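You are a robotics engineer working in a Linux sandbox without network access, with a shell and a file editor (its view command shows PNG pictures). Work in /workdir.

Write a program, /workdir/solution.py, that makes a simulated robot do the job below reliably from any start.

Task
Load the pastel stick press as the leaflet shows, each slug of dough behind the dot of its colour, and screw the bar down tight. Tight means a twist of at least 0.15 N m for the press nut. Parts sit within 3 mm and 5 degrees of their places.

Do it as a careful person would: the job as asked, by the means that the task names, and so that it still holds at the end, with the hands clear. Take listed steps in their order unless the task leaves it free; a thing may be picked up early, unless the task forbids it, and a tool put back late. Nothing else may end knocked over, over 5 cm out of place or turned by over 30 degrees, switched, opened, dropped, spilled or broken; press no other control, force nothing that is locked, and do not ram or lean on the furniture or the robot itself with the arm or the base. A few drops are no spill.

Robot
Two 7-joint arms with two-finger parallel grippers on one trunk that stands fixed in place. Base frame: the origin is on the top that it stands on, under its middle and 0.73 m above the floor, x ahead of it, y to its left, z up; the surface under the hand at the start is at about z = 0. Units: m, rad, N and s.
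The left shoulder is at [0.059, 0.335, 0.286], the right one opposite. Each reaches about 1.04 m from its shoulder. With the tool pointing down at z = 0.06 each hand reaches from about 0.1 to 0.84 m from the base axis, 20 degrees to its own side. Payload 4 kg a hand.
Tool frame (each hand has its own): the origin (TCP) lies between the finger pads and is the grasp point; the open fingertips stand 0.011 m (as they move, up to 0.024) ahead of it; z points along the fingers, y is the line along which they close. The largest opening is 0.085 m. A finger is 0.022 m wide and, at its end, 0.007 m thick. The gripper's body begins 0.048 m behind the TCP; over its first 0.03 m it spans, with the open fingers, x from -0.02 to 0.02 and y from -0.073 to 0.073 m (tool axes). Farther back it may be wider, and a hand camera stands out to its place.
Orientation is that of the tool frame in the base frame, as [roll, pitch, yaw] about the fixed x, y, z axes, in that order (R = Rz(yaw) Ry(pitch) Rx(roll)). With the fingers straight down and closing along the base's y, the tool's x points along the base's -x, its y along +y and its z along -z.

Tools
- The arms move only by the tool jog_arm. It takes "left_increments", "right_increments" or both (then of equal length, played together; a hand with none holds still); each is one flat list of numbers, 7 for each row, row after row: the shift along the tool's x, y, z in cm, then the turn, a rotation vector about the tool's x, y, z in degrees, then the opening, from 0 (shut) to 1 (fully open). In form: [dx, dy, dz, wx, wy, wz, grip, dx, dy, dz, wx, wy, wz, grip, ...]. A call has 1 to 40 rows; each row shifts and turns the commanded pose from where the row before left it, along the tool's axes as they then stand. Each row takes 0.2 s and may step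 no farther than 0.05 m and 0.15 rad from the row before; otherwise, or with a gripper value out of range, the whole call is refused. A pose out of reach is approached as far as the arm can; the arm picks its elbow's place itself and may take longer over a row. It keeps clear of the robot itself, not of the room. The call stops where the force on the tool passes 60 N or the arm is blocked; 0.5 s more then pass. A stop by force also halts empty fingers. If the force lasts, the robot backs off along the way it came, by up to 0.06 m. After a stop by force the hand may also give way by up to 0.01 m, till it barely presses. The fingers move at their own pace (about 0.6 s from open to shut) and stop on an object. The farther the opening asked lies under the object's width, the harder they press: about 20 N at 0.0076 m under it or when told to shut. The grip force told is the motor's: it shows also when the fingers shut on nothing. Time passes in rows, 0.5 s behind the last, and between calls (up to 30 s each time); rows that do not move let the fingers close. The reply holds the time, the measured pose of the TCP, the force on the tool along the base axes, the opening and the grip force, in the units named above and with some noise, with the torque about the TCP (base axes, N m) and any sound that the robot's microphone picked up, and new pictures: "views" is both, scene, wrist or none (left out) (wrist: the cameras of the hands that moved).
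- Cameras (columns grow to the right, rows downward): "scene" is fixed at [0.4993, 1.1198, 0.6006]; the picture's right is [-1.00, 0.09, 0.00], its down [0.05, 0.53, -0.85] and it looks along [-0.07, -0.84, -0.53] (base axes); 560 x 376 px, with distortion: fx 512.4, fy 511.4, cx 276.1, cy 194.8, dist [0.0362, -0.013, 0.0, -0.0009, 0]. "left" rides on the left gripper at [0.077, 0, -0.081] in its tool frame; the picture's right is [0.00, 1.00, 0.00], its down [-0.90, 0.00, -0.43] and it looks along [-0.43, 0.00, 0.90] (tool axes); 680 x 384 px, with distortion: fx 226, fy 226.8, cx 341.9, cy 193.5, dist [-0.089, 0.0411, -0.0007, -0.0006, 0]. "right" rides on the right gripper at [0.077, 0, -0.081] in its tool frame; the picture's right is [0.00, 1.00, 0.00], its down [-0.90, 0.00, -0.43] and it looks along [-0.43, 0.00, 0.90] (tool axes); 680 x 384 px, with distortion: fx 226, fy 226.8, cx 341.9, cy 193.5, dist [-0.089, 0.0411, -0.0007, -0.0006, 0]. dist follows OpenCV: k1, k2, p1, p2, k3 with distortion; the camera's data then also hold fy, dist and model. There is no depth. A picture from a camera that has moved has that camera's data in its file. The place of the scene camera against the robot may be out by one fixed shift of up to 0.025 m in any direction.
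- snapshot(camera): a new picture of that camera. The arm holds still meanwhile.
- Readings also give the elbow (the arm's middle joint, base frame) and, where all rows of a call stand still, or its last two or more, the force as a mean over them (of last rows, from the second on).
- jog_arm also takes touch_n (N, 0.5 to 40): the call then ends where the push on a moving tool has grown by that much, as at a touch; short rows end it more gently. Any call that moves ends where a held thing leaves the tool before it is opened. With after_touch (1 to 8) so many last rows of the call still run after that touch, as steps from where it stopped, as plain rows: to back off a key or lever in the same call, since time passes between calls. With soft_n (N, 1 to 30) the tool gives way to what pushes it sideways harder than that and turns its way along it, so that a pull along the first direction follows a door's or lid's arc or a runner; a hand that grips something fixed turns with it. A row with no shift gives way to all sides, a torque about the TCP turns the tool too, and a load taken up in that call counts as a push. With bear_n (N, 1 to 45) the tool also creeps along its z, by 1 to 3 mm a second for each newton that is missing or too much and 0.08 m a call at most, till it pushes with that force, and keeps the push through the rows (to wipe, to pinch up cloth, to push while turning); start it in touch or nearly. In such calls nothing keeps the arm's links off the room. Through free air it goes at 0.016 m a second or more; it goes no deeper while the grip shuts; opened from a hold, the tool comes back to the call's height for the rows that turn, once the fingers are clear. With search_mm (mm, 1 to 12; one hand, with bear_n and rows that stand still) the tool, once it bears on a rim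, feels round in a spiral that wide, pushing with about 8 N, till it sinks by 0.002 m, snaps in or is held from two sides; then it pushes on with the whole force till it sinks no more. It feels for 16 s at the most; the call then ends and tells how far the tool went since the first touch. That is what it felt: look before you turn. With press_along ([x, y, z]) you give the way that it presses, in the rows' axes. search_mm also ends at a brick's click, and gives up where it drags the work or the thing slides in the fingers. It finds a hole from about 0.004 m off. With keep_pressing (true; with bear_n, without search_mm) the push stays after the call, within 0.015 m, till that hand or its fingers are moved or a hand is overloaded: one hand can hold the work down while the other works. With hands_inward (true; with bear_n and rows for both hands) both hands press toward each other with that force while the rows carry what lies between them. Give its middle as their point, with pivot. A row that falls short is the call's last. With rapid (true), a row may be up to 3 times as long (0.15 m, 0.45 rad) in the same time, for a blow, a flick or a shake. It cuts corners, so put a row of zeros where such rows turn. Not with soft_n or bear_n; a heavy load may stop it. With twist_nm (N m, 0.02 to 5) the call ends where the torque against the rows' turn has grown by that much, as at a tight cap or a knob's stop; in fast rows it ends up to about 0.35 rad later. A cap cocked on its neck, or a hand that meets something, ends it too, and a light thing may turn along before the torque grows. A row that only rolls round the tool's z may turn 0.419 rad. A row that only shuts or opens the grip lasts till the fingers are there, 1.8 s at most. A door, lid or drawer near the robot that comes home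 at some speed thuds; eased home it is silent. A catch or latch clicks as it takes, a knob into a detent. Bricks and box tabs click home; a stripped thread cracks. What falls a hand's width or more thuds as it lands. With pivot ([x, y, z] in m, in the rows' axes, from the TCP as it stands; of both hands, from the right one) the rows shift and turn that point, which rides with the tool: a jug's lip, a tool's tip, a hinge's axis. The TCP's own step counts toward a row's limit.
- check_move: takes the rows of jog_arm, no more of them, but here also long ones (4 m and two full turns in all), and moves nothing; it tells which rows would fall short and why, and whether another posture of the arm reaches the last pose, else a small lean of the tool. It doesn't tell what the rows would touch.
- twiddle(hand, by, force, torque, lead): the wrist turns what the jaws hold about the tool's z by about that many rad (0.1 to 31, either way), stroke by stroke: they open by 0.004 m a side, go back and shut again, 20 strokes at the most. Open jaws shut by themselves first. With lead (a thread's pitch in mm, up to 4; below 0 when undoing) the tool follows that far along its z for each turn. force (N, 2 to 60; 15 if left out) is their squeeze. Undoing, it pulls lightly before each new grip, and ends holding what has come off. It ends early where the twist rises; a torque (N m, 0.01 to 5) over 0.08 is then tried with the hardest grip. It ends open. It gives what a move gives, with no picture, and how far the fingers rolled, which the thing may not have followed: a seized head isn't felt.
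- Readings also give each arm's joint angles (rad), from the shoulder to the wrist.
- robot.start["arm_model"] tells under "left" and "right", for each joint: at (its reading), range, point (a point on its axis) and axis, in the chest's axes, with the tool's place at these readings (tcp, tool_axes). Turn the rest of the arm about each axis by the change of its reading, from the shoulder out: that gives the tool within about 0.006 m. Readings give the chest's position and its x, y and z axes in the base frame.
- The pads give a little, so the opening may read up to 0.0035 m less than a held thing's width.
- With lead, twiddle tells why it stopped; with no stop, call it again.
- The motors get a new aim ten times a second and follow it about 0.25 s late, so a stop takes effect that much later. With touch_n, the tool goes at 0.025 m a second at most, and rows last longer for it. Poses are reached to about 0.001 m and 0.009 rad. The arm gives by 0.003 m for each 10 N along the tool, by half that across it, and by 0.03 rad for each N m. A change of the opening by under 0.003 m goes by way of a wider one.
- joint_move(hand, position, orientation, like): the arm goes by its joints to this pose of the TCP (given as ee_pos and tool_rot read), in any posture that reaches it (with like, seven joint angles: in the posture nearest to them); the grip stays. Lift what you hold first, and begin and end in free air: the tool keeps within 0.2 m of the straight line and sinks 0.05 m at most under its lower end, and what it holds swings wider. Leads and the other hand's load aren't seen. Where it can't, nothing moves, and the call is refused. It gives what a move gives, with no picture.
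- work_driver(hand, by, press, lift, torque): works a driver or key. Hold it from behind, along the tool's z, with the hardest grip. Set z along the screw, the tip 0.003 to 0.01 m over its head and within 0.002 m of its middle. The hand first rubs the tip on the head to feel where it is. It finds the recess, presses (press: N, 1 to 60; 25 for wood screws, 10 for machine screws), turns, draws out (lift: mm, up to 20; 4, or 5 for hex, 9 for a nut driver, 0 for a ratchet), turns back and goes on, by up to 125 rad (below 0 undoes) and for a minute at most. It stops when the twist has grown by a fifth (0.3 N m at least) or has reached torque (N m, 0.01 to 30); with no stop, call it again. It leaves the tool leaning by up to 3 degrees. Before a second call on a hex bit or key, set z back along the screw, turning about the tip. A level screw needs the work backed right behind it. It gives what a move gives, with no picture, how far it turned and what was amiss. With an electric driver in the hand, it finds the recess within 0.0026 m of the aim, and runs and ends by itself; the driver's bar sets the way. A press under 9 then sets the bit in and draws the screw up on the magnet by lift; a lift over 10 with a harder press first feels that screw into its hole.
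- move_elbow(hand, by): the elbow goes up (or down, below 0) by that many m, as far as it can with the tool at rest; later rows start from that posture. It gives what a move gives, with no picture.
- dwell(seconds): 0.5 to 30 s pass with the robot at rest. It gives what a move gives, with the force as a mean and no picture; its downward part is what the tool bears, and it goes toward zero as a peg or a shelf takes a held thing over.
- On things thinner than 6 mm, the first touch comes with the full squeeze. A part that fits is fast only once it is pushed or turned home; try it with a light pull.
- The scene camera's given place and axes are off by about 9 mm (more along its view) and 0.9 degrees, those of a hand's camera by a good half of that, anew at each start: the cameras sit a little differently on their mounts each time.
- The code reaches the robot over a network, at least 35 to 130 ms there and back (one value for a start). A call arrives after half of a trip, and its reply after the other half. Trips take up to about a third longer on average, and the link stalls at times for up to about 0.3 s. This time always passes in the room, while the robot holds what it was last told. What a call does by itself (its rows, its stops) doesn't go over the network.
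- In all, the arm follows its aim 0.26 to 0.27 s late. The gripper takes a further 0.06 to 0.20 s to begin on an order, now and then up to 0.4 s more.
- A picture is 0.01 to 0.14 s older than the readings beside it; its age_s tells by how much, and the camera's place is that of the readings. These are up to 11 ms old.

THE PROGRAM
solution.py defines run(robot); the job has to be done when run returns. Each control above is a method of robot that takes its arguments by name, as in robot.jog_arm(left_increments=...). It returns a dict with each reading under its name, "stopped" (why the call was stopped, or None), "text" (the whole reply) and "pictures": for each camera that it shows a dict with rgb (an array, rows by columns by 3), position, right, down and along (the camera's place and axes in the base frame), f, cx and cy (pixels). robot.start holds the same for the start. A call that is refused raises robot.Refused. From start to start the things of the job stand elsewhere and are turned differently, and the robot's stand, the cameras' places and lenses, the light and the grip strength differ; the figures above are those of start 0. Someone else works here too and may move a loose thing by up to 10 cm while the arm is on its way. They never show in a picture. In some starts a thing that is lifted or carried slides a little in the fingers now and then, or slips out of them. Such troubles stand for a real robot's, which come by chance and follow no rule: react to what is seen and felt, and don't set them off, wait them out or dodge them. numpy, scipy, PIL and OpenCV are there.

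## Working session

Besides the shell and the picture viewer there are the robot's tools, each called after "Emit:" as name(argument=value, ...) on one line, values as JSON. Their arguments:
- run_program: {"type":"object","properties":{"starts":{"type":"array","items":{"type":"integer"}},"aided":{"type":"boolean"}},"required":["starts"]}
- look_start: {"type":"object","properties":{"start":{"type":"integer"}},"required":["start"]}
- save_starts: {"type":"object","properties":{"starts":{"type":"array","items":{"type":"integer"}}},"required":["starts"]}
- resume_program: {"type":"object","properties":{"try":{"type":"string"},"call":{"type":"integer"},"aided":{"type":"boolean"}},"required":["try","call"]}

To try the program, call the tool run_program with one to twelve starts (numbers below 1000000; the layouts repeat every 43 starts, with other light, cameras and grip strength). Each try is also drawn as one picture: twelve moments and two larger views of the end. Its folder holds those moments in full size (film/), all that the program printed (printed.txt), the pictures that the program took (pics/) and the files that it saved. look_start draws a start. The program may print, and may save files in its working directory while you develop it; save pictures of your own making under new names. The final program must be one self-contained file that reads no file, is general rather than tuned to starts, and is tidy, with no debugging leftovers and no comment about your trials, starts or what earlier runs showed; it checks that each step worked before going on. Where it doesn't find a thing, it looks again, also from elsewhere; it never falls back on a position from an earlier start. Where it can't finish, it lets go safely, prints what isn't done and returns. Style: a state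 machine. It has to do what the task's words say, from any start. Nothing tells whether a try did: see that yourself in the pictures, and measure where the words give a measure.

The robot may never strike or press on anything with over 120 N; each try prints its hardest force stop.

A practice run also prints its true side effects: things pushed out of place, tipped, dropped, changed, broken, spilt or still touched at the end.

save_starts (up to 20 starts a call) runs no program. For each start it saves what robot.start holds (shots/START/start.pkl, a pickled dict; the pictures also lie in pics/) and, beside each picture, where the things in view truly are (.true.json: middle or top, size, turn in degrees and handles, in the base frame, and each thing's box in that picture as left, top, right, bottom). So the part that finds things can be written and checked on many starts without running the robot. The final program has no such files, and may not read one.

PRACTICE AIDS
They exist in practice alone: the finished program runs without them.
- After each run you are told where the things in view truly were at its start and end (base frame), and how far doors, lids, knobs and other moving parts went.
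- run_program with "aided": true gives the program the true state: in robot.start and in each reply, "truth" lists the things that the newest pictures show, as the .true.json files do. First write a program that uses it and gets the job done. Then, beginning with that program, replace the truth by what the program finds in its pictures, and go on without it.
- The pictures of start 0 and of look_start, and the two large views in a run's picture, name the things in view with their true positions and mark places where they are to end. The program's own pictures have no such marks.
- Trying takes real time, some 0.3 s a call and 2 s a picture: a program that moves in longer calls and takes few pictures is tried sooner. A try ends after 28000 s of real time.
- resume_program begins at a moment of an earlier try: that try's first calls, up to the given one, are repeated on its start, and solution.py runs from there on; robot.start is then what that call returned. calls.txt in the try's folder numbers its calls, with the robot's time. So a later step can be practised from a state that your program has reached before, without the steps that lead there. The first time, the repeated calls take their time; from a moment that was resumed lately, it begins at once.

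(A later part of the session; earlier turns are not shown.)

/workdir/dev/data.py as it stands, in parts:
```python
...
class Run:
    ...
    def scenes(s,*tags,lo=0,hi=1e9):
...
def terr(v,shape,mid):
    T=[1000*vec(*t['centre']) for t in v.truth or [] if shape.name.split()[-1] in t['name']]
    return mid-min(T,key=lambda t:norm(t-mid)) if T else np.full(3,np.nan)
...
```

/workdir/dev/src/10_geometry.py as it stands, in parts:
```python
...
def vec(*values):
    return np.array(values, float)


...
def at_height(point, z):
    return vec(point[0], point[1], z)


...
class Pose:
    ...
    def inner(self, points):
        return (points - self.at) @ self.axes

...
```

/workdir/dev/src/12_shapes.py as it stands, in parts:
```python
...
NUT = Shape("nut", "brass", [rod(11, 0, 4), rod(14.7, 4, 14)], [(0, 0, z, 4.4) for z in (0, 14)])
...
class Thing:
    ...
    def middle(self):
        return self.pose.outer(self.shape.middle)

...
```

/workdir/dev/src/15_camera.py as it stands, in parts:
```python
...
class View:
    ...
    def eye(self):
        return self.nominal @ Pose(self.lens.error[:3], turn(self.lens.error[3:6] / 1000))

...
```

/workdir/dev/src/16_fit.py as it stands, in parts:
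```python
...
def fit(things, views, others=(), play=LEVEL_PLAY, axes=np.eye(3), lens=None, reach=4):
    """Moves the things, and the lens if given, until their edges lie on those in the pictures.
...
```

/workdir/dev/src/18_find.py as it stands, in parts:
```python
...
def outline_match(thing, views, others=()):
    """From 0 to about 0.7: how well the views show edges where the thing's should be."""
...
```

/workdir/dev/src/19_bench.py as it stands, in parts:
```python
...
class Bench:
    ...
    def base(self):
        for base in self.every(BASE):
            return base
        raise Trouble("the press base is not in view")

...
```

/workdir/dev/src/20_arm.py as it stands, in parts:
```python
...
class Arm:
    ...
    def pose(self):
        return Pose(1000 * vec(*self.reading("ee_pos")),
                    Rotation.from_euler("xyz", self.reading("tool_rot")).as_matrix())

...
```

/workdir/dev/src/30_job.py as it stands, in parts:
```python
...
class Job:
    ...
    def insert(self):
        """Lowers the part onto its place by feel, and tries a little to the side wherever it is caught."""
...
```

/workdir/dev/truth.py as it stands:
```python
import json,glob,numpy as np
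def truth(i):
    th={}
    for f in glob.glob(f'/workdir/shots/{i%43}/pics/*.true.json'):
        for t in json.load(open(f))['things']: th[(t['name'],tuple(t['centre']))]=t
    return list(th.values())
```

```bash
cd /workdir && cat dev/src/30*
```

```text
# ---------------------------------------------------------------- the job

SIDE_SIGHTS = [(-36, 12), (36, 12)]
ALL_SIGHTS = [(-36, 8), (0, 33), (36, 8)]
SQUEEZE = 9.0                          # how far under a part's width the fingers are told to shut
SNUG, TIGHT = 0.06, 0.27               # N m; the task asks for 0.15 at least
TURNS = [(STEPS[-1], SNUG), (STEPS[-2], TIGHT), (STEPS[-1], TIGHT), (STEPS[-2], TIGHT)]
THREAD = 1.25                          # the posts' pitch
FEELING = [(0, 0), (0, 0), (-1.5, 0), (1.5, 0), (0, -1.3), (0, 1.3), (-3, 0), (3, 0),
           (-1.7, 1.5), (1.7, -1.5), (1.7, 1.5), (-1.7, -1.5)]           # along the tool's x and y
MOST_TRIES = 14                        # at any one step


class State(Enum):
    PREPARE = auto()
    SURVEY = auto()
    CALIBRATE = auto()
    CHOOSE = auto()
    SEARCH = auto()
    LOCATE = auto()
    PICK = auto()
    SET_DOWN = auto()
    INSERT = auto()
    VERIFY = auto()
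    SCREW = auto()
    INSPECT = auto()
    RECOVER = auto()
    RETIRE = auto()
    DONE = auto()


class Job:
    """The state machine. Each state is the method of its name, which gives the next state."""

    def __init__(self, robot):
        self.link = Link(robot)
        self.arms = [Arm(self.link, name) for name in ("left", "right")]      # the working arm comes first
        self.arm = None                # the arm in use
        self.bench = Bench([arm.shoulder for arm in self.arms])
        self.planner = Planner(self.bench, self.arms)
        self.centre = None             # of the work
        self.views = []                # of the last survey
        self.astray = False            # whether something has gone astray since then
        self.suspects = []             # places where it may lie
        self.step = self.part = self.plan = None
        self.turns = list(TURNS)       # the nuts yet to be turned, with their torques
        self.tries = Counter()

    def run(self):
        state = State.PREPARE
        while state is not State.DONE:
            try:
                state = getattr(self, state.name.lower())()
            except Trouble as trouble:
                print(f"{state.name.lower()}: {trouble}")
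                self.tries[self.step] += 1
                state = State.RECOVER if self.tries[self.step] <= MOST_TRIES else State.RETIRE

    # -- moving

    def travel(self, goal, look=False):
        arm = self.arm
        if not look and norm(goal.at - arm.aim.at) + 100 * goal.angle_to(arm.aim) < 5:
            return
        try:
            arm.follow(paced(arm.aim, self.planner.route(arm, goal), ease=2.0) + [goal] * look, look=look)
        except Trouble:
            self.check_hold()
            self.planner.shunned.append(goal)
            raise
        self.check_hold()

    def rise(self, height):
        aim = self.arm.aim
        if aim.at[2] < height:
            self.arm.move(self.arm.drawn_in(Pose(at_height(aim.at, height), aim.axes)), ease=10.0)

    def use(self, arm):
        """Changes to this arm, with the other one out of its way."""
        if arm is not self.arm:
            self.rise(330)
            self.travel(self.planner.parking(self.arm, self.centre) if self.arm is self.arms[0] else self.arm.home)
            self.arm.straighten()
            self.arm = arm
        if arm.askew:
            with suppress(Trouble):
                self.rise(260)
            arm.straighten()

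    # -- holding

    @property
    def holds(self):
        return self.arm.load is not None and abs(self.arm.gap - self.plan.width) < 4.5

    @property
    def foot(self):
        """The height of the held part's foot."""
        return (self.arm.pose @ self.arm.load.pose).at[2]

    def check_hold(self):
        if self.arm.load and not self.holds:
            raise Trouble(f"the {self.part.shape.name} has left the fingers")

    def holding_at(self, pose):
        """The pose of the hand that has its load in this pose."""
        return pose @ self.arm.load.pose.inverse()

    def align(self, pose):
        """Corrects what the arm's readings show its load to be off the pose by."""
        arm = self.arm
        for _ in range(3):
            held = arm.pose @ arm.load.pose
            miss = (pose.at - held.at) * (1, 1, 0)
            twist = 0.0 if arm.load.shape.round else wrap(bearing(pose.axes[:, 0]) - bearing(held.axes[:, 0]))
            if norm(miss) + POST_X * abs(twist) < 0.5:
                return
            arm.follow([Pose(arm.aim.at + 0.7 * miss, yawed(0.7 * twist) @ arm.aim.axes)])

    def lower(self, step):
        """Lowers the load till it touches, giving way sideways. Gives whether it has come all the way down."""
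        arm = self.arm
        down = step.release + min(6.0, 0.62 * (step.mouth - step.release))
        for _ in range(3):
            arm.move(arm.aim.shifted(UP * (step.release - 2 - self.foot)), pace=3.0, touch_n=5, soft_n=1.5)
            self.check_hold()
            if not down < self.foot < step.mouth - 7:
                break
            arm.move(arm.aim.shifted(UP * 3), pace=1.5, soft_n=1.5)
        return self.foot <= down

    def let_go(self):
        arm = self.arm
        self.part.pose = arm.pose @ arm.load.pose
        arm.load = None
        arm.set_opening(self.plan.width + 10)
        arm.move(arm.aim.shifted(UP * 32), pace=8.0, ease=8.0)

    # -- looking

    def look_from(self, poses):
        views = []
        for pose in poses:
            self.travel(pose, look=True)
            views.append(self.arm.view())
            if pose.at[2] > 300:
                self.arm.straighten()
        if not views:
            raise Trouble("there is no place to look from")
        return views

    def look_round(self, target):
        self.arm.opening = FULL_GAP
        return self.look_from(self.planner.circuit(self.arm, target))

    def look_closely(self, target, axes, sights):
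        poses = self.planner.viewpoints(self.arm, target, axes, sights)
        if poses and norm(poses[0].at - self.arm.aim.at) > norm(poses[-1].at - self.arm.aim.at):
            poses.reverse()
        return self.look_from(poses)

    def measure_press(self, views):
        if not self.bench.refind(self.bench.base, views):
            raise Trouble("the press is not where it was")
        return views

    def look_at_seat(self, step, axes):
        """Looks at a step's place on the press from two sides, and measures the press again."""
        target = self.bench.base.pose.outer(vec(step.x, 0, max(45.0, step.seat)))
        return self.measure_press(self.look_closely(target, axes, SIDE_SIGHTS))

    def sits(self, step, height=None):
        """Whether the step's part is in its place; where it does not seem to be, a look from all round decides."""
        self.arm.opening = 60.0
        if self.bench.check_seat(step, self.look_at_seat(step, self.arm.aim.axes), height):
            return True
        views = self.look_round(self.bench.base.pose.outer(vec(step.x, 0, max(60.0, step.seat))))
        return self.bench.check_seat(step, self.measure_press(views), height)

    # -- states

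    def prepare(self):
        """Finds the bench in the first pictures, picks the arm nearer to the work and lifts both hands."""
        scene = View(self.link.robot.start["pictures"]["scene"], Lens())
        self.centre = self.bench.trace_outline([scene] + [arm.first_view for arm in self.arms])
        self.arms.sort(key=lambda arm: norm(arm.shoulder - self.centre))
        for self.arm in self.arms:
            self.rise(330)
        return State.SURVEY

    def survey(self):
        """Looks over the whole work: from the same places again to see what has changed, else from new ones."""
        arm, bench = self.arms[0], self.bench
        self.use(arm)
        self.rise(330)
        arm.opening = FULL_GAP
        earlier, spots = self.views, bench.spots(self.centre, 1100, 40)
        spots = spots[norm(spots - self.centre) < 480 + 20 * self.tries[self.step]]
        self.views = self.look_from([view.tool for view in earlier] if self.astray else
                                    self.planner.stations(arm, spots, 12, self.centre, 500 if bench.every(LEAFLET) else 240))
        if not arm.calibrated:
            bench.calibrate(arm.lens, self.views, self.centre)
            self.views = [view.renewed() for view in self.views]
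            bench.trace_outline(self.views)
        bench.things = bench.every(BASE, LEAFLET) + list(bench.seated.values())
        bench.take_stock(self.views, self.centre, 1200)
        self.suspects = bench.changes(self.views, earlier if self.astray else [])
        self.astray = False
        return State.CHOOSE if arm.calibrated else State.CALIBRATE

    def calibrate(self):
        """Learns just how the camera sits on the hand in use: things must show in one place from all round."""
        arm, bench = self.arm, self.bench
        marks, play, views, reaches = [bench.base], LEVEL_PLAY, self.views, (4, 3)
        if arm is not self.arms[0]:
            marks, play, reaches = [copy(thing) for thing in bench.every(BASE, PLATE, BAR, *RACKS)], play / 100, (10, 8, 6, 4, 3)
            spots = np.vstack([mark.balls[::40, :3] for mark in marks])
            views = self.look_from(self.planner.stations(arm, spots, 7, self.centre, 600))
        views = views + self.look_from(self.planner.circuit(arm, at_height(bench.base.middle, 100)) or [arm.aim])
        for reach in reaches:
            fit(marks, views, bench.loose(TUBE, RAMMER, *SLUGS), play, lens=arm.lens, reach=reach)
        arm.calibrated = True
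        return State.CHOOSE

    def choose(self):
        """Takes the leaflet's next step, and the part for it that is easiest to fetch."""
        self.step = step = next((step for step in STEPS if step not in self.bench.seated), None)
        if not step:
            return State.SCREW if self.turns else State.RETIRE
        plans = [(part, plan) for part in self.bench.loose(step.shape)
                 if part.score >= CLEARLY and (plan := self.planner.plan(part, step))]
        if not plans:
            return State.SEARCH
        self.part, self.plan = min(plans, key=lambda pair: pair[1].cost)
        return State.LOCATE

    def search(self):
        """Looks from all round at each place where the part for the step may be."""
        bench, shape = self.bench, self.step.shape
        self.use(self.arms[0])
        places, found = self.suspects + [part.middle for part in ranked(bench.loose(shape))], []
        while places and not any(part.score > CLEARLY for part in found):
            place = places[0]
            places = self.suspects = [other for other in places if norm(other - place) > 25]
            bench.things = bench.besides(*(part for part in bench.loose(shape) if norm(part.middle - place) < 25))
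            if poses := self.planner.circuit(self.arm, place):
                self.arm.opening = FULL_GAP
                found += bench.examine(shape, self.look_from(poses), place, 60, True)[:1]
        bench.phantoms += [part.middle for part in found if part.score < CLEARLY]
        for part in ranked(found)[:1]:
            if part.score > FAINTLY and self.planner.plan(part, self.step):
                part.score = max(part.score, CLEARLY)
                bench.things.append(part)
                return State.CHOOSE
        raise Trouble(f"no {shape.name} is in view and in reach")

    def locate(self):
        """Measures the part and its neighbours from close by, and plans the grasp anew."""
        bench, part = self.bench, self.part
        self.use(self.plan.arm)
        if not self.arm.calibrated:
            return State.CALIBRATE
        self.arm.opening = 60.0
        expected = part.middle
        views = self.look_closely(expected, self.plan.grasp.axes, ALL_SIGHTS)
        if not bench.refind(part, views):
            bench.discard(part)
            self.astray = True
            raise Trouble(f"the {part.shape.name} is not where it was seen")
        for thing in bench.besides(part, bench.base, *bench.every(LEAFLET), *bench.seated.values()):
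            if thing.distance(part.middle) < 90 and sum(view.cover(thing.middle) > 0.8 for view in views) > 1:
                bench.refind(thing, views)
        confirmed = self.plan.doubted and norm(part.middle - expected) < 3
        self.plan = self.planner.plan(part, self.step)
        if not self.plan or self.plan.arm is not self.arm or norm(part.middle - expected) > 35:
            raise Trouble(f"the {part.shape.name} needs another approach")
        self.plan.doubted = confirmed
        return State.PICK

    def pick(self):
        """Makes sure that the part is still there, grips it and lifts it."""
        arm, plan, part = self.arm, self.plan, self.part
        arm.opening = plan.opening
        self.travel(plan.grasp.shifted(UP * 45), look=True)
        if not plan.doubted and not self.bench.shows(part, [arm.view()]) and self.tries[self.step] < MOST_TRIES - 3:
            plan.doubted = True
            self.tries[self.step] += 0.5
            return State.LOCATE
        self.planner.shunned.append(plan.grasp)
        if not arm.can_move(plan.grasp):
            raise Trouble(f"the {part.shape.name} is out of reach")
        if all(arm.move(plan.grasp, pace=5.0, ease=1.0, touch_n=5) and arm.pose.at[2] > plan.grasp.at[2] + 2.5
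               for _ in range(2)):
            raise Trouble(f"the fingers met something on the way to the {part.shape.name}")
        arm.set_opening(plan.width - SQUEEZE)
        held = arm.pose.inverse() @ plan.grasp @ plan.load.pose
        arm.load = Thing(part.shape, plan.load.pose.shifted((held.at - plan.load.pose.at) * (1, 0, 1)))
        if not self.holds:
            self.bench.discard(part)
            raise Trouble(f"the fingers did not get the {part.shape.name}")
        self.bench.things.remove(part)
        arm.move(arm.aim.shifted(UP * 14), pace=5.0, ease=5.0)
        self.check_hold()
        self.planner.shunned.pop()
        return State.SET_DOWN if plan.staged else State.INSERT

    def set_down(self):
        """Puts the part on a clear place of the bench, to grip it afresh from there."""
        arm, down = self.arm, self.holding_at(self.plan.goal)
        self.travel(down.shifted(UP * 10))
        for _ in range(2):
            if arm.pose.at[2] > down.at[2]:
                arm.move(down.shifted(-UP * 10), pace=2.0, touch_n=4)
        self.check_hold()
        self.let_go()
        if not self.part.shape.round:
            self.part.pose = self.plan.goal
        self.bench.things.append(self.part)
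        self.tries[self.step] += 0.5
        return State.CHOOSE if self.tries[self.step] <= MOST_TRIES else State.RETIRE

    def insert(self):
        """Lowers the part onto its place by feel, and tries a little to the side wherever it is caught."""
        arm, step, base = self.arm, self.step, self.bench.base
        over = (base.pose.inverse() @ self.plan.goal).shifted(UP * (step.mouth + 4 - step.release))
        for _ in range(3):
            expected = base.pose @ over
            if step.shape.round:
                views = self.measure_press(self.look_from([self.holding_at(expected).shifted(UP * 20)]))
            else:
                views = self.look_at_seat(step, self.holding_at(expected).axes)
                fit([arm.load], [View(views[-1].picture, arm.lens, level_pose(0, 0), arm.gap)], play=HELD_PLAY, reach=5)
            if norm((base.pose @ over).at - expected.at) < 3:
                break
        self.travel(self.holding_at(base.pose @ over).shifted(UP * 20))
        for offset in FEELING:
            aim = (base.pose @ over).shifted(arm.aim.axes @ vec(*offset, 0) * (1, 1, 0))
            arm.move(self.holding_at(aim), pace=4.0, ease=1.0, touch_n=8)
            self.align(aim)
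            if self.lower(step):
                self.let_go()
                return State.VERIFY
            arm.move(arm.aim.shifted(UP * max(aim.at[2] - self.foot, 3)), pace=4.0, ease=4.0, soft_n=2)
        raise Trouble(f"the {step.shape.name} does not go onto its place")

    def verify(self):
        """Looks whether the part sits in its place."""
        if not self.sits(self.step):
            self.astray = True
            raise Trouble(f"{self.step.name} is not in its place")
        self.turns = list(TURNS)
        return State.CHOOSE

    def screw(self):
        """Turns the next nut down until its twist rises to the torque, and looks whether it is down on the bar."""
        step, torque = self.turns[0]
        nut = self.bench.seated[step]
        arm, grip = self.planner.nut_grip(nut)
        self.use(arm)
        if not arm.calibrated:
            return State.CALIBRATE
        arm.opening = NUT.width + 16
        self.look_at_seat(step, grip.axes)
        for _ in range(5):
            grip = self.planner.nut_grip(nut)[1]
            self.travel(grip.shifted(UP * 22))
            arm.move(grip, pace=5.0, ease=1.0, touch_n=5)
            rolled, risen = arm.twiddle(20, torque, THREAD)
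            nut.pose = Pose(at_height(nut.pose.at, max(NUT_SEAT, nut.pose.at[2] - THREAD * rolled / (2 * PI))), nut.pose.axes)
            arm.move(arm.aim.shifted(UP * 22), pace=8.0)
            if risen:
                break
        if not self.sits(step, NUT_SEAT):
            self.astray = True
            raise Trouble(f"{step.name} is not down on the bar")
        if not risen:
            raise Trouble(f"{step.name} does not come tight")
        self.turns.pop(0)
        return State.CHOOSE

    def inspect(self):
        """After something has gone astray: looks which places of the step's kind are filled."""
        bench = self.bench
        self.use(self.arms[0])
        views = self.measure_press(self.look_round(at_height(bench.base.middle, 100)))
        for step in STEPS:
            if step.shape is (self.step or STEPS[-1]).shape:
                was = bench.seated.get(step)
                height = was.pose.at[2] if was else None
                if bench.check_seat(step, views, height) != bool(was):
                    self.sits(step, height)
        return State.SURVEY

    def recover(self):
        """Gets the hand clear. A part that it still holds is put down, and what has gone astray is looked for."""
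        arm = self.arm
        if not self.arms[0].calibrated:
            return State.PREPARE
        if self.holds:
            if self.foot < self.step.mouth + 10:
                arm.move(arm.aim.shifted(UP * (self.step.mouth + 10 - self.foot)), pace=5.0, ease=5.0, soft_n=2)
            self.plan = self.planner.shelving(self.plan, self.part) or self.plan
            return State.SET_DOWN if self.plan.staged else State.INSERT
        if arm.load:
            arm.load, self.astray = None, True
            arm.set_opening(max(self.plan.opening, arm.gap + 6))
        with suppress(Trouble):
            self.rise(200)
        if self.astray:
            return State.INSPECT
        return State.SURVEY if self.step and not self.bench.loose(self.step.shape) else State.CHOOSE

    def retire(self):
        """Puts down what is held, takes the hand clear and tells what is not done."""
        with suppress(Trouble):
            if self.arm and self.holds and self.recover() is State.SET_DOWN:
                self.set_down()
        with suppress(Trouble):
            if self.arm and self.holds:
                self.arm.move(self.arm.aim.shifted(-UP * self.foot), pace=5.0, touch_n=4)
                self.let_go()
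        with suppress(Trouble):
            if self.arm:
                self.rise(330)
        undone = [step.name for step in STEPS if step not in self.bench.seated]
        undone += ["tightening the nuts"] * bool(undone or self.turns)
        print("Not done: " + ", ".join(undone) if undone else "The press is loaded and both nuts are tight.")
        return State.DONE


def run(robot):
    Job(robot).run()
```

```bash
cd /workdir && cat dev/data.py dev/harness.py dev/hooks.py dev/build.py dev/ed.py dev/show.sh dev/par.sh tmp/drop.py; ls runs; du -sh runs; df -h . | tail -1
```

```text
from lib import *
SETS=[f'013_start{s}' for s in(2,3,11,13,16,36)]+[f'017_start{s}' for s in(44,50,61,63,25,82,24,48,58,75,78,43)]
class D:
    def __init__(s,name):
        s.name=name;s.lenses={};s.all=[];log=open(f'/workdir/runs/{name}/log.txt').read().split('\n')
        nb,np_=[int([l for l in log if l.startswith(k)][0].split()[-1]) for k in('# base views','# parts')]
        for i,(n,kw,r) in enumerate(records(name)):
            if i==0:
                s.start=r;s.T=r['truth'];b=[t for t in s.T if 'base' in t['name']][0];s.B=level_pose(*(1000*vec(*b['centre'][:2])),0,b['yaw']*DEG);s.arm='left' if s.B.at[1]>0 else 'right'
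            for c,v in zip(r['pictures'],views_of(r,s.lenses)): v.n=i;v.cam=c;v.truth=r.get('truth');s.all.append(v)
        s.first=[v for v in s.all if v.n==0];m=[v for v in s.all if v.cam==s.arm and v.n]
        s.survey=[v for v in m if v.n<=nb][:12];s.base=[v for v in m if nb<v.n<=np_];s.close=[v for v in m if v.n>np_]
    def true(s,k,T=None): return np.array([t['centre'] for t in T or s.T if k in t['name']])*1000

def DC(n):
    d=D(n);e,at,ax=pickle.load(open('/workdir/tmp/cal.pkl','rb'))[n];d.lenses[d.arm].error=e;d.B=Pose(at,ax);return d
def rgb(M):
    g=M[...,0]-(M[...,1]+M[...,2])/3;return 150*np.exp(np.dstack([g+M[...,1],g,g+M[...,2]]).clip(-9,3))
ALL=[BASE,PLATE,BAR,LEAFLET,*RACKS,TUBE,RAMMER,NUT,*SLUGS]
def world(n):
    T,ax,lo,hi=pickle.load(open(f'/workdir/tmp/w_{n}.pkl','rb'));b=Bench([vec(59,335,286),vec(59,-335,286)]);b.frame=Pose(vec(0,0,0),ax);b.low,b.high=lo,hi
    b.things=[Thing(ALL[i],Pose(at,a),s) for i,at,a,s in T];return b
def overlay(v,things,scale=1,col=(255,0,255)):
    im=cv2.resize(v.rgb,None,fx=scale,fy=scale,interpolation=cv2.INTER_CUBIC)
    for t in things:
        e=visible_edges(t,v,things)
        for p in (v.pixels(t.pose.outer(e[:,:3]))+.5)*scale-.5:
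            x,y=np.rint(p).astype(int);im[y,x]=col
    return im
def crop(v,things,c,r=40,scale=3):
    im=cv2.copyMakeBorder(overlay(v,things,scale),*[r*scale]*4,0);x,y=np.rint(np.clip(v.pixels(c),0,v.rgb.shape[1::-1])*scale).astype(int);return im[y:y+2*r*scale,x:x+2*r*scale]
class Run:
    def __init__(s,name):
        s.name=name;s.R=list(records(name));s.S=[];f=open(f'/workdir/runs/{name}/snap.pkl','rb')
        while True:
            try: s.S.append(pickle.load(f))
            except Exception: break
    def view(s,n,arm,lens,load=None):
        r=s.R[n][2];v=View(decode(r['pictures'][arm]),lens,tool_of(r,arm),1000*r[arm+'_finger_gap'],load);v.n=n;v.truth=r.get('truth');return v
    def scenes(s,*tags,lo=0,hi=1e9):
        import types
        mk=lambda t:t and Thing(ALL[t[0]],Pose(t[1],t[2]),t[3])
        for d in s.S:
            if d['tag'] not in tags or not d['views'] or not lo<=d['views'][-1][0]<=min(hi,len(s.R)-1): continue
            o=types.SimpleNamespace(**d);o.lens=Lens(d['lens']);o.views=[s.view(n,o.arm,o.lens,mk(l)) for n,l in d['views']]
            b=o.bench=Bench([vec(59,335,286),vec(59,-335,286)]);b.frame=Pose(vec(0,0,0),o.outline[0]);b.low,b.high=o.outline[1:];b.things=[mk(t) for t in d['things']]
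            b.seated={i:t for i,(t,x) in enumerate(zip(b.things,o.seated)) if x}
            o.part=b.things[o.index] if o.index is not None else mk(o.part);o.load=mk(o.load);o.n=o.views[-1].n
            yield o
def terr(v,shape,mid):
    T=[1000*vec(*t['centre']) for t in v.truth or [] if shape.name.split()[-1] in t['name']]
    return mid-min(T,key=lambda t:norm(t-mid)) if T else np.full(3,np.nan)
def job_of(n):
    class L: pass
    st=next(records(n))[2];st['pictures']={c:decode(p) for c,p in st['pictures'].items()};R=L();R.start=st;job=Job(R);b=world(n);job.bench=job.planner.bench=b
    job.arms.sort(key=lambda a:norm(a.shoulder-b.base.middle));job.arms[1].aim=job.arms[1].home;return job
def job_at(R,o):
    """a Job in the state of scene o of Run R"""
    class L: pass
    st=dict(R.R[0][2]);st['pictures']={c:decode(p) for c,p in st['pictures'].items()};r=L();r.start=st;job=Job(r);b=o.bench;job.bench=job.planner.bench=b
    b.seated={min((s for s in STEPS if s.shape is t.shape),key=lambda s:abs(s.x-b.base.pose.inner(t.middle)[0])):t for t in b.seated.values()}
    job.arms.sort(key=lambda a:norm(a.shoulder-b.base.middle));job.link.readings.update(R.R[o.n][2])
    for a in job.arms: a.aim=a.pose;a.opening=a.gap
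    job.arm=[a for a in job.arms if a.name==o.arm][0];job.step=next((s for s in STEPS if s.name==o.step),None);job.centre=np.mean([t.middle for t in b.every(*RACKS)],0);return job


# ======== development harness (not part of the final program)
import pickle as _pickle, time as _time, traceback as _tb
_LOG = open('log.txt', 'w')
def P(*a): print(*a, file=_LOG, flush=True)
class _Rec:
    def __init__(s, robot):
        s.r = robot; s.Refused = robot.Refused; s.start = robot.start; s.f = open('rec.pkl', 'wb'); s.n = 0; s.i = -1
        s.truth = robot.start.get('truth'); s.t0 = _time.time(); s.clock = 0
        s.save('start', {}, robot.start)
    def save(s, name, kw, r):
        s.i += 1
        if isinstance(r, dict):
            r = dict(r); r['pictures'] = {c: dict(p, rgb=cv2.imencode('.png', p['rgb'])[1]) for c, p in r.get('pictures', {}).items()}
        _pickle.dump((name, kw, r), s.f); s.f.flush()
        if s.f.tell() > 35e6: s.k = getattr(s, 'k', 0) + 1; s.f = open(f'rec{s.k}.pkl', 'wb')
    def __getattr__(s, name):
        if name == 'k': raise AttributeError
        def call(**kw):
            try: r = getattr(s.r, name)(**kw)
            except s.Refused as e:
                s.save(name, kw, str(e)); P('REFUSED', name, e); raise
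            s.n += 1; s.save(name, kw, r); s.truth = r.get('truth', s.truth); s.clock = r.get('clock', s.clock)
            odd = [l for l in r['text'].split('\n') if not l.startswith(('left_', 'right_', 'clock', 'chest', 'left joints', 'right joints', 'every row', 'truth')) and 'as was asked' not in l and l and l != 'taken']
            if odd: P(f'  [{s.n} {name}]', odd)
            return r
        return call
import sys as _sys
np.set_printoptions(suppress=True,linewidth=200,precision=1)
cv2.setNumThreads(1)
_G={}
def _true(thing,mid=None):
    mid=thing.middle if mid is None else mid;k=thing.shape.name.split()[-1]
    T=[t for t in _G['rec'].truth or [] if k in t['name']]
    if not T: return ''
    t=min(T,key=lambda t:norm(1000*vec(*t['centre'])-mid));return f"err{mid-1000*vec(*t['centre'])}"+(f" tilt{t['tilt']}" if t['tilt'] else '')
def _after(cls,name,f):
    g=getattr(cls,name)
    def h(s,*a,**k):
        r=g(s,*a,**k);f(s,r,*a,**k);return r
    setattr(cls,name,h)
def _state(name):
    g=getattr(Job,name)
    def h(s):
        R=_G['rec'];P(f'[{R.n} {R.clock:.0f}s r{_time.time()-R.t0:.0f}] {name.upper()}',s.step.name if s.step and name!='choose' else '')
        try: r=g(s)
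        except (Trouble,R.Refused) as e: P(f'!!! [{R.n}] {name} {s.step and s.step.name}:',e);raise
        if name=='survey':
            for t in s.bench.loose(BASE,LEAFLET,PLATE,BAR,*RACKS,*SLUGS,NUT,RAMMER,TUBE): P('    ',t.shape.name,t.middle,round(t.score,2),'' if t.upright else t.axis,_true(t))
            P('    lens',s.arm.lens.error,s.bench.low,s.bench.high)
        if name=='calibrate': P('    lens',s.arm.lens.error,_true(s.bench.base))
        if name=='locate' and s.plan: p=s.plan;P('   plan',p.arm.name,p.grasp.at,'pitch',round(np.arcsin(p.grasp.axes[2,0])/DEG),'open',p.opening,'cost',round(p.cost),'STAGED'*p.staged)
        if name=='pick' and s.arm.load: a=s.arm;P('   held gap',round(a.gap,1),a.load.pose.at,_true(a.load,a.pose.outer(a.load.middle)))
        return r
    setattr(Job,name,h)
for _s in State:
    if _s is not State.DONE: _state(_s.name.lower())
_after(Bench,'refind',lambda s,r,t,v,*a:P('   refind',t.shape.name,r,t.middle,round(t.score,2),_true(t)))
_after(Job,'align',lambda s,r,p:P('   aligned',_G['rec'].n,(s.arm.pose@s.arm.load.pose).at-p.at,'aim',s.arm.aim.at-s.arm.pose.at,_true(s.arm.load,s.arm.pose.outer(s.arm.load.middle))))
_after(Arm,'move',lambda s,r,p,**k:'touch_n' in k and P('   touch',r,s.pose.at-p.at,'foot',s.load and round((s.pose@s.load.pose).at[2],1),'F',s.reading('force')))
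_ALL=[BASE,PLATE,BAR,LEAFLET,*RACKS,TUBE,RAMMER,NUT,*SLUGS];_SN=open('snap.pkl','wb')
def _t(t): return t and (_ALL.index(t.shape),t.pose.at,t.pose.axes,t.score)
def _snap(tag,views,part=None):
    j=_G['job'];b=j.bench
    _pickle.dump(dict(tag=tag,step=j.step and j.step.name,views=[(getattr(v,'n',None),_t(v.load)) for v in views],arm=j.arm.name,lens=j.arm.lens.error,things=[_t(t) for t in b.things],seated=[t in b.seated.values() for t in b.things],part=_t(part),index=b.things.index(part) if part in b.things else None,load=_t(j.arm.load),outline=(b.frame.axes,b.low,b.high)),_SN);_SN.flush()
def _before(cls,name,f):
    g=getattr(cls,name)
    def h(s,*a,**k):
        f(s,*a,**k);return g(s,*a,**k)
    setattr(cls,name,h)
_after(Arm,'view',lambda s,r:setattr(r,'n',_G['rec'].i))
_after(View,'renewed',lambda s,r:setattr(r,'n',s.n))
_before(Bench,'refind',lambda s,t,v,*a:_snap('refind',v,t))
_before(Bench,'shows',lambda s,t,v:_snap('moved',v,t))
_before(Bench,'check_seat',lambda s,st,v,h=None:_snap('sits',v,Thing(st.shape,s.base.pose@level_pose(st.x,0,h or st.seat))))
_before(Bench,'take_stock',lambda s,v,*a:_snap('stock',v))
_before(Bench,'changes',lambda s,v,e:_snap('changes',v+e))
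_before(Bench,'examine',lambda s,sh,v,c,size,t:size==60 and _snap('examine',v,Thing(sh,Pose(c-sh.middle,np.eye(3)))))
_after(Bench,'examine',lambda s,r,sh,v,c,size,t:size==60 and P('   examine',c,len(v),[(x.middle,x.axis,round(x.score,2),_true(x)) for x in r[:1]]))
_after(Bench,'shows',lambda s,r,t,v:r or P('   DOUBT',round(outline_match(t,v,s.things),2),_true(t)))
_after(Bench,'check_seat',lambda s,r,st,v,h=None:P('   seat',st.name,len(v),r and round(s.seated[st].score,2)))
_after(Arm,'twiddle',lambda s,r,*a:P('   twiddle',a,r,s.pose.at,s.reading('joint angles')))
def run(robot):
    _G['rec']=R=_Rec(robot)
    try: _G['job']=Job(R);_G['job'].run()
    except Exception: P(_tb.format_exc());print(_tb.format_exc()[-600:])
    P('END',R.n,R.clock,round(_time.time()-R.t0))
import sys,glob
# build.py final | dev [extra.py]
s=''.join(open(f).read().rstrip()+'\n\n\n' for f in sorted(glob.glob('/workdir/dev/src/*.py'))).rstrip()+'\n'
if sys.argv[1]=='dev':
    s+=open('/workdir/dev/harness.py').read()+open('/workdir/dev/hooks.py').read()
    for f in sys.argv[2:]: s+=open(f).read()
compile(s,'s','exec');open('/workdir/solution.py','w').write(s);print(len(s.split('\n')),'lines')
import glob
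def _p(f): return glob.glob('/workdir/dev/src/'+f+'*')[0] if f[0].isdigit() else f
def sub(f,a,b):
    p=_p(f);s=open(p).read();assert s.count(a)==1,(f,s.count(a),a);open(p,'w').write(s.replace(a,b))
def between(f,a,b,new):
    p=_p(f);s=open(p).read();assert s.count(a)==1,(f,s.count(a),a);i=s.index(a);j=s.index(b,i+1) if b else len(s);open(p,'w').write(s[:i]+new+s[j:])
#!/bin/sh
# show.sh run [from] [to] : condensed log
grep -v '^     \|^    lens\|refind press base True\|aligned\|touch False\|CHOOSE\|refind rack\|^   refind rammer True\|slug True\|seat tube . 4\|RECOVER\|VERIFY' runs/$1/log.txt | sed 's/array//g;s/np.float64//g' | cut -c1-190 | sed -n "${2:-1},${3:-9999}p"
export OMP_NUM_THREADS=1 OPENBLAS_NUM_THREADS=1; python3 $1 0 > /tmp/0 2>&1 & python3 $1 1 >/tmp/1 2>&1; wait; cat /tmp/0 /tmp/1
# forced drops (dev only). _DROP: chance per step name prefix
_DROP={}
_CHEAT=True;_LIMIT=2200
_trav=Job.travel;_done=set()
def _travel(s,goal,look=False):
    a=s.arm;R=_G['rec'];rng=_G.setdefault('rng',np.random.default_rng(int(R.start['pictures']['scene']['rgb'].sum())))
    if a.load and s.step not in _done:
        _done.add(s.step)
        if rng.random()<_DROP.get(s.step.name[:3],0) and _time.time()-R.t0<_LIMIT:
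            rows=paced(a.aim,s.planner.route(a,goal),ease=2.0);k=int(rng.integers(1,max(2,len(rows)-4)))
            rr=a.rows(rows[:k+4])[:40]
            for _,row in rr[k:]: row[6]=min(1,(s.plan.width+8)/FULL_GAP)
            s.link.call('jog_arm',views='none',**a.increments(rr));a.aim=a.pose;a.set_opening(a.opening)
            P('   FORCED DROP',s.step.name,k,len(rows),a.pose.at);s.check_hold()
    return _trav(s,goal,look)
Job.travel=_travel
_chg=Bench.changes
def _changes(s,v,e):
    r=_chg(s,v,e);j=_G['job']
    if not j.step: j.step=STEPS[0]
    T={}
    for x in v: T.update({tuple(t['centre']):t for t in x.truth or [] if j.step.shape.name.split()[-1] in t['name']})
    new=[1000*vec(*c) for c in T if all(norm(t.middle-1000*vec(*c))>8 for t in s.things if t.score>=CLEARLY or t in s.seated.values())]
    P('   changes',r,'unexplained truth',new)
    return new if _CHEAT else r
Bench.changes=_changes
_after(Arm,'view',lambda s,r:setattr(r,'truth',_G['rec'].truth))
_after(View,'renewed',lambda s,r:setattr(r,'truth',s.truth))
_ch=Job.choose
Job.choose=lambda s:State.RETIRE if _time.time()-_G['rec'].t0>_LIMIT+900 else _ch(s)
MOST_TRIES=5
004_start0
005_start0
006_start0
007_start0
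008_start0
009_start0
010_start0
011_start0
012_start1
012_start2
013_start1
013_start11
013_start13
013_start16
013_start18
013_start2
013_start20
013_start25
013_start3
013_start36
013_start39
013_start7
014_start11
014_start3
015_start0
016_start0
017_start24
017_start25
017_start43
017_start44
017_start48
017_start50
017_start58
017_start61
017_start63
017_start75
017_start78
017_start82
018_start0
018_start3
019_start3
020_start0
020_start10
020_start3
020_start7
021_start0
021_start10
021_start18
021_start24
021_start25
021_start3
021_start5
021_start7
022_start1
022_start24
022_start36
022_start4
022_start5
022_start6
022_start7
022_start8
3.5G	runs
/dev/vda        252G  5.1G   77G   7% /
```

```bash
cd /workdir; for s in 4 7 6 8 5; do echo == $s; grep -n 'twiddle\|SCREW\|!!!' runs/022_start$s/log.txt | sed 's/array//g' | cut -c1-230 | tail -22; done; cat dev/lib.py
```

```text
== 4
350:[357 865s r969] SCREW 
353:  [362 twiddle] ['fingers rolled: 17.977', 'strokes: 6']
354:   twiddle (20, 0.06, 1.25) (17.977, False) [313.1 388.7 153.3] [-1.276, 0.497, -1.398, 2.278, 0.658, 0.888, 3.058]
356:  [366 twiddle] ['fingers rolled: 12.217', 'strokes: 5']
357:   twiddle (20, 0.06, 1.25) (12.217, False) [312.4 389.3 150.3] [-1.161, 1.119, -1.906, 2.29, 1.026, 1.51, 2.95]
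359:  [370 twiddle] ['fingers rolled: 8.552', 'strokes: 5', 'stopped: the twist at the wrist rose to the torque asked for']
360:   twiddle (20, 0.06, 1.25) (8.552, True) [312.8 388.5 148.1] [-1.211, 0.948, -1.759, 2.286, 0.976, 1.312, 1.906]
362:!!! [372] screw None: the left arm stopped: row 15 (row 15: joint 6, 7 at its end (1 is at the shoulder); short by 0.003 m and 0.122 rad)
365:[373 1086s r1279] SCREW 
369:  [380 twiddle] ['fingers rolled: 0.035', 'strokes: 2', 'stopped: the twist at the wrist rose to the torque asked for']
370:   twiddle (20, 0.06, 1.25) (0.035, True) [312.8 388.7 147.9] [-0.401, 0.159, -0.194, 2.306, 0.054, 0.686, -1.461]
374:[383 1130s r1319] SCREW 
377:  [388 twiddle] ['fingers rolled: 11.641', 'strokes: 8', 'stopped: it turns too hard, or the strokes slip, at about 0.26 N m']
378:   twiddle (20, 0.27, 1.25) (11.641, False) [470.6 547.9 155.3] [-0.819, 0.581, -0.51, 1.672, 0.34, 0.97, 1.206]
380:  [392 twiddle] ['fingers rolled: 5.236', 'strokes: 4', 'stopped: the twist at the wrist rose to the torque asked for']
381:   twiddle (20, 0.27, 1.25) (5.236, True) [470.3 547.6 151.5] [-0.637, 0.546, -0.218, 1.672, 0.136, 0.942, 0.457]
385:[395 1261s r1489] SCREW 
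388:  [400 twiddle] ['fingers rolled: 0.367', 'strokes: 2', 'stopped: the twist at the wrist rose to the torque asked for']
389:   twiddle (20, 0.27, 1.25) (0.367, True) [312.9 389.3 147.1] [-0.325, 0.154, -0.098, 2.313, 0.021, 0.675, -1.1]
393:[403 1294s r1524] SCREW 
396:  [408 twiddle] ['fingers rolled: 1.239', 'strokes: 3', 'stopped: the twist at the wrist rose to the torque asked for']
397:   twiddle (20, 0.27, 1.25) (1.239, True) [470.1 547.  148.1] [-0.686, 0.555, -0.293, 1.682, 0.19, 0.929, -0.222]
== 7
343:[346 819s r958] SCREW 
346:  [351 twiddle] ['fingers rolled: 17.977', 'strokes: 6']
347:   twiddle (20, 0.06, 1.25) (17.977, False) [409.8 442.  152.5] [-1.119, 0.689, -1.239, 1.981, 0.775, 1.049, 3.054]
349:!!! [353] screw None: the left arm stopped: row 6 (row 6: joint 6, 7 at its end (1 is at the shoulder); short by 0.001 m and 0.07 rad)
352:[354 904s r1063] SCREW 
356:  [361 twiddle] ['fingers rolled: 17.977', 'strokes: 6']
357:   twiddle (20, 0.06, 1.25) (17.977, False) [409.5 442.3 148. ] [-1.114, 0.686, -1.218, 1.988, 0.773, 1.026, 3.063]
359:!!! [363] screw None: the left arm stopped: row 6 (row 6: joint 6, 7 at its end (1 is at the shoulder); short by 0.001 m and 0.052 rad)
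362:[364 1002s r1202] SCREW 
366:  [371 twiddle] ['fingers rolled: 3.019', 'strokes: 3', 'stopped: the twist at the wrist rose to the torque asked for']
367:   twiddle (20, 0.06, 1.25) (3.019, True) [409.9 442.2 147.6] [-0.712, 0.414, -0.525, 1.988, 0.279, 0.813, 0.49]
371:[374 1055s r1254] SCREW 
374:  [379 twiddle] ['fingers rolled: 12.252', 'strokes: 8']
375:   twiddle (20, 0.27, 1.25) (12.252, False) [571.9 596.6 153. ] [-0.611, 0.773, -0.253, 1.236, 0.195, 1.148, 1.133]
377:  [383 twiddle] ['fingers rolled: 4.887', 'strokes: 4', 'stopped: the twist at the wrist rose to the torque asked for']
378:   twiddle (20, 0.27, 1.25) (4.887, True) [572.2 596.9 152.2] [-0.48, 0.764, 0.007, 1.225, -0.007, 1.155, 0.288]
382:[386 1193s r1458] SCREW 
385:  [391 twiddle] ['fingers rolled: 5.445', 'strokes: 5', 'stopped: the twist at the wrist rose to the torque asked for']
386:   twiddle (20, 0.27, 1.25) (5.445, True) [410.1 441.7 147.6] [-0.559, 0.375, -0.318, 2.002, 0.159, 0.782, 0.565]
390:[394 1255s r1538] SCREW 
393:  [399 twiddle] ['fingers rolled: 1.885', 'strokes: 4', 'stopped: the twist at the wrist rose to the torque asked for']
394:   twiddle (20, 0.27, 1.25) (1.885, True) [572.1 596.7 147.5] [-0.459, 0.764, 0.044, 1.243, -0.031, 1.133, -0.34]
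== 6
367:[374 903s r1026] SCREW 
370:  [381 twiddle] ['fingers rolled: 17.977', 'strokes: 6']
371:   twiddle (20, 0.06, 1.25) (17.977, False) [ 456.4 -382.1  152.2] [0.684, 0.703, 1.288, 1.927, -0.763, 1.121, -3.061]
373:!!! [383] screw None: the right arm stopped: row 6 (row 6: joint 6, 7 at its end (1 is at the shoulder); short by 0.002 m and 0.14 rad)
376:[384 996s r1141] SCREW 
380:  [391 twiddle] ['fingers rolled: 17.977', 'strokes: 6']
381:   twiddle (20, 0.06, 1.25) (17.977, False) [ 456.7 -382.6  148.6] [0.665, 0.702, 1.262, 1.927, -0.763, 1.112, -3.058]
383:!!! [393] screw None: the right arm stopped: row 6 (row 6: joint 6, 7 at its end (1 is at the shoulder); short by 0.003 m and 0.14 rad)
386:[394 1093s r1285] SCREW 
390:  [401 twiddle] ['fingers rolled: 2.286', 'strokes: 3', 'stopped: the twist at the wrist rose to the torque asked for']
391:   twiddle (20, 0.06, 1.25) (2.286, True) [ 455.9 -382.3  147.8] [0.133, 0.422, 0.367, 1.915, -0.204, 0.84, 0.237]
395:[404 1146s r1345] SCREW 
398:  [409 twiddle] ['fingers rolled: 12.252', 'strokes: 6']
399:   twiddle (20, 0.27, 1.25) (12.252, False) [ 621.3 -534.   153.9] [-0.094, 0.836, 0.55, 1.164, -0.431, 1.241, -1.667]
401:  [413 twiddle] ['fingers rolled: 4.922', 'strokes: 4', 'stopped: the twist at the wrist rose to the torque asked for']
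402:   twiddle (20, 0.27, 1.25) (4.922, True) [ 621.5 -534.3  154.1] [-0.274, 0.812, 0.164, 1.127, -0.126, 1.218, -0.215]
406:[416 1270s r1543] SCREW 
409:  [421 twiddle] ['fingers rolled: 0.035', 'strokes: 2', 'stopped: the twist at the wrist rose to the torque asked for']
410:   twiddle (20, 0.27, 1.25) (0.035, True) [ 456.3 -383.9  148.3] [-0.394, 0.445, -0.353, 1.888, 0.201, 0.846, 1.239]
414:[424 1302s r1574] SCREW 
417:  [429 twiddle] ['fingers rolled: 3.002', 'strokes: 5', 'stopped: the twist at the wrist rose to the torque asked for']
418:   twiddle (20, 0.27, 1.25) (3.002, True) [ 621.1 -534.3  147.3] [-0.239, 0.819, 0.239, 1.143, -0.194, 1.204, -0.428]
== 8
359:[351 870s r957] SCREW 
362:  [356 twiddle] ['fingers rolled: 17.977', 'strokes: 6']
363:   twiddle (20, 0.06, 1.25) (17.977, False) [348.9 362.4 153.3] [-1.112, 0.712, -1.51, 2.199, 0.843, 1.07, 2.861]
365:  [360 twiddle] ['fingers rolled: 12.217', 'strokes: 5']
366:   twiddle (20, 0.06, 1.25) (12.217, False) [348.7 362.4 149.8] [-1.035, 1.094, -1.815, 2.201, 1.049, 1.473, 3.058]
368:  [364 twiddle] ['fingers rolled: 9.198', 'strokes: 6', 'stopped: the twist at the wrist rose to the torque asked for']
369:   twiddle (20, 0.06, 1.25) (9.198, True) [348.8 362.4 147.3] [-1.052, 0.552, -1.299, 2.203, 0.7, 0.911, 0.579]
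373:[367 1091s r1252] SCREW 
376:  [374 twiddle] ['fingers rolled: 8.482', 'strokes: 5', 'stopped: it turns too hard, or the strokes slip, at about 0.18 N m']
377:   twiddle (20, 0.27, 1.25) (8.482, False) [507.1 521.1 154.9] [-0.681, 0.614, -0.442, 1.59, 0.305, 1.005, 1.384]
379:  [378 twiddle] ['fingers rolled: 7.191', 'strokes: 4', 'stopped: the twist at the wrist rose to the torque asked for']
380:   twiddle (20, 0.27, 1.25) (7.191, True) [506.9 521.3 153.8] [-0.656, 0.609, -0.4, 1.59, 0.272, 0.998, 1.26]
386:[386 1237s r1430] SCREW 
389:  [393 twiddle] ['fingers rolled: 0.663', 'strokes: 2', 'stopped: the twist at the wrist rose to the torque asked for']
390:   twiddle (20, 0.27, 1.25) (0.663, True) [348.1 362.3 147.3] [0.536, 0.25, 0.784, 2.251, -0.264, 0.73, -1.414]
394:[396 1279s r1464] SCREW 
397:  [402 twiddle] ['fingers rolled: 1.047', 'strokes: 3', 'stopped: the twist at the wrist rose to the torque asked for']
398:   twiddle (20, 0.27, 1.25) (1.047, True) [507.4 521.2 147.7] [-0.169, 0.59, 0.37, 1.62, -0.246, 0.976, -0.173]
== 5
309:!!! [300] insert bar: the bar has left the fingers
334:!!! [332] insert bar: the bar has left the fingers
398:[414 1068s r1162] SCREW 
401:  [419 twiddle] ['fingers rolled: 17.453', 'strokes: 6']
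402:   twiddle (20, 0.06, 1.25) (17.453, False) [ 601.1 -502.4  152.7] [0.077, 0.831, 0.78, 1.292, -0.585, 1.248, -2.908]
404:!!! [421] screw None: the right arm stopped: row 6 (row 6: joint 6, 7 at its end (1 is at the shoulder); short by 0.001 m and 0.14 rad)
407:[422 1154s r1275] SCREW 
410:!!! [426] screw None: the press is not where it was
413:[427 1182s r1301] SCREW 
415:!!! [429] screw None: the press is not where it was
418:[430 1190s r1311] SCREW 
420:!!! [432] screw None: the press is not where it was
423:[433 1198s r1320] SCREW 
425:!!! [435] screw None: the press is not where it was
428:[436 1206s r1329] SCREW 
430:!!! [438] screw None: the press is not where it was
import glob,pickle,sys,time,os
sys.path.insert(0,'/workdir/dev')
for _f in sorted(glob.glob('/workdir/dev/src/*.py')): exec(compile(open(_f).read(),_f,'exec'),globals())
from truth import truth
np.set_printoptions(suppress=True,linewidth=200,precision=2)
def shot(i): return pickle.load(open(f'/workdir/shots/{i}/start.pkl','rb'))
def records(d):
    d=glob.glob(f'/workdir/runs/{d}')[0];last={}
    for f in sorted(glob.glob(d+'/rec*.pkl'),key=lambda s:(len(s),s)):
        f=open(f,'rb')
        while True:
            try:
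                name,kw,r=pickle.load(f)
                if isinstance(r,dict): r={**last,**r};last={k:v for k,v in r.items() if k.startswith(('left_','right_','clock'))}
                yield name,kw,r
            except (EOFError,pickle.UnpicklingError): break
def decode(p): return dict(p,rgb=cv2.imdecode(p['rgb'],1)) if p['rgb'].ndim==1 else p
def tool_of(r,n): return Pose(1000*vec(*r[n+'_ee_pos']),Rotation.from_euler('xyz',r[n+'_tool_rot']).as_matrix())
def views_of(r,lenses):
    return [View(decode(p),lenses.setdefault(n,Lens()),*(() if n=='scene' else (tool_of(r,n),1000*r[n+'_finger_gap']))) for n,p in r['pictures'].items()]
def tile(ims,cols,out='/workdir/tmp/a.png',labels=None):
    ims=[np.ascontiguousarray((np.dstack([i]*3) if i.ndim==2 else i).clip(0,255).astype(np.uint8)) for i in ims]
    for i,l in zip(ims,labels or []): cv2.putText(i,str(l),(2,12),0,.42,(255,255,0),1)
    h=max(i.shape[0] for i in ims);w=max(i.shape[1] for i in ims)
    ims=[cv2.copyMakeBorder(i,0,h-i.shape[0]+2,0,w-i.shape[1]+2,0) for i in ims]
    while len(ims)%cols: ims.append(ims[0]*0)
    cv2.imwrite(out,np.vstack([np.hstack(ims[i:i+cols]) for i in range(0,len(ims),cols)])[...,::-1])
```

```bash
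cd /workdir && cat > tmp/n1.py <<'E'
import sys;sys.path.insert(0,'dev')
from data import *
for s in [(4,7,5),(6,8,24)][int(sys.argv[1])]:
    R=Run(f'022_start{s}')
    for o in R.scenes('sits'):
        if o.part.shape is not NUT: continue
        out=[]
        others=[t for t in o.bench.things if t.shape is not NUT]
        for z in (118,121,124,127,130):
            t=Thing(NUT,Pose(at_height(o.part.pose.at,z),np.eye(3)))
            fit([t],o.views,others,vec(1,1,6,0,0,0),reach=4);out.append((round(t.pose.at[2],1),round(outline_match(t,o.views,others),2)))
        print(s,o.n,o.step,round(o.bench.base.pose.inner(o.part.middle)[0]),len(o.views),[(float(a),float(b)) for a,b in out],terr(o.views[-1],NUT,o.part.middle)[2]-o.part.middle[2]+7)
E
sh dev/par.sh tmp/n1.py
```

```text
4 342 nut 1 -112 2 [(118.5, 0.34), (118.7, 0.34), (128.3, 0.68), (128.3, 0.68), (128.2, 0.68)] nan
4 357 nut 2 112 2 [(118.2, 0.28), (118.2, 0.28), (122.2, 0.15), (127.1, 0.6), (127.1, 0.6)] nan
4 383 None 112 2 [(119.1, 0.63), (119.1, 0.63), (120.9, 0.64), (121.8, 0.6), (131.4, 0.21)] nan
4 395 None -112 2 [(115.0, 0.29), (124.5, 0.65), (124.5, 0.65), (124.5, 0.65), (124.5, 0.65)] nan
4 403 None 112 2 [(119.4, 0.61), (119.4, 0.6), (120.8, 0.62), (125.4, 0.34), (130.9, 0.19)] nan
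4 411 None -112 2 [(115.1, 0.3), (124.1, 0.64), (124.1, 0.65), (124.1, 0.65), (125.0, 0.63)] nan
7 328 nut 1 -112 2 [(119.1, 0.33), (119.2, 0.33), (128.7, 0.65), (128.7, 0.65), (128.7, 0.65)] nan
7 346 nut 2 112 2 [(118.5, 0.37), (118.5, 0.37), (128.2, 0.67), (128.2, 0.67), (128.2, 0.67)] nan
7 374 None 112 2 [(119.3, 0.65), (119.3, 0.65), (119.3, 0.65), (122.3, 0.46), (131.0, 0.26)] nan
7 386 None -112 2 [(122.1, 0.48), (121.9, 0.48), (125.0, 0.64), (125.0, 0.64), (125.0, 0.64)] nan
7 394 None 112 2 [(120.0, 0.64), (119.8, 0.64), (120.7, 0.64), (123.3, 0.41), (131.5, 0.24)] nan
7 402 None -112 2 [(115.6, 0.26), (124.6, 0.61), (125.3, 0.63), (125.4, 0.63), (125.4, 0.63)] nan
7 407 None -112 4 [(124.4, 0.62), (124.5, 0.62), (124.5, 0.62), (124.5, 0.62), (124.5, 0.62)] nan
5 395 nut 1 -112 2 [(118.9, 0.34), (119.0, 0.34), (128.0, 0.65), (128.1, 0.65), (128.1, 0.65)] nan
5 414 nut 2 112 2 [(118.5, 0.31), (118.6, 0.31), (127.7, 0.67), (127.7, 0.67), (127.7, 0.67)] nan
6 340 nut 1 -112 2 [(119.2, 0.36), (119.3, 0.36), (128.3, 0.68), (128.3, 0.68), (128.3, 0.68)] nan
6 374 nut 2 112 2 [(118.5, 0.38), (118.6, 0.38), (127.9, 0.67), (127.9, 0.68), (127.9, 0.68)] nan
6 404 None 112 2 [(119.8, 0.62), (119.7, 0.62), (120.2, 0.61), (130.6, 0.24), (131.0, 0.25)] nan
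6 416 None -112 2 [(115.9, 0.32), (122.3, 0.5), (125.2, 0.64), (125.2, 0.65), (125.5, 0.65)] nan
6 424 None 112 2 [(119.8, 0.65), (119.7, 0.65), (121.2, 0.62), (121.5, 0.6), (131.4, 0.29)] nan
6 432 None -112 2 [(117.4, 0.3), (124.2, 0.66), (124.3, 0.66), (124.3, 0.65), (124.4, 0.65)] nan
8 334 nut 1 -112 2 [(118.8, 0.32), (118.9, 0.32), (128.3, 0.67), (128.3, 0.67), (128.3, 0.67)] nan
8 351 nut 2 112 2 [(118.1, 0.32), (118.4, 0.33), (128.0, 0.66), (128.1, 0.65), (128.1, 0.65)] nan
8 367 None 112 2 [(119.6, 0.62), (119.5, 0.62), (120.7, 0.6), (130.1, 0.21), (131.2, 0.26)] nan
8 381 None -112 2 [(115.5, 0.26), (124.9, 0.59), (124.9, 0.59), (124.9, 0.59), (124.9, 0.59)] nan
8 386 None -112 4 [(124.2, 0.65), (124.3, 0.65), (124.3, 0.65), (124.3, 0.65), (124.3, 0.65)] nan
8 396 None 112 2 [(120.0, 0.65), (119.9, 0.65), (120.4, 0.65), (125.7, 0.3), (131.7, 0.23)] nan
8 405 None -112 2 [(115.4, 0.25), (125.4, 0.6), (125.3, 0.6), (125.3, 0.6), (125.4, 0.59)] nan
8 410 None -112 4 [(123.6, 0.63), (123.8, 0.64), (123.8, 0.64), (123.9, 0.64), (123.9, 0.64)] nan
24 388 nut 1 -112 2 [(119.4, 0.32), (119.4, 0.32), (128.2, 0.64), (128.3, 0.65), (128.3, 0.66)] nan
24 403 nut 2 112 2 [(118.7, 0.31), (118.7, 0.31), (123.6, 0.1), (127.5, 0.62), (127.5, 0.62)] nan
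```

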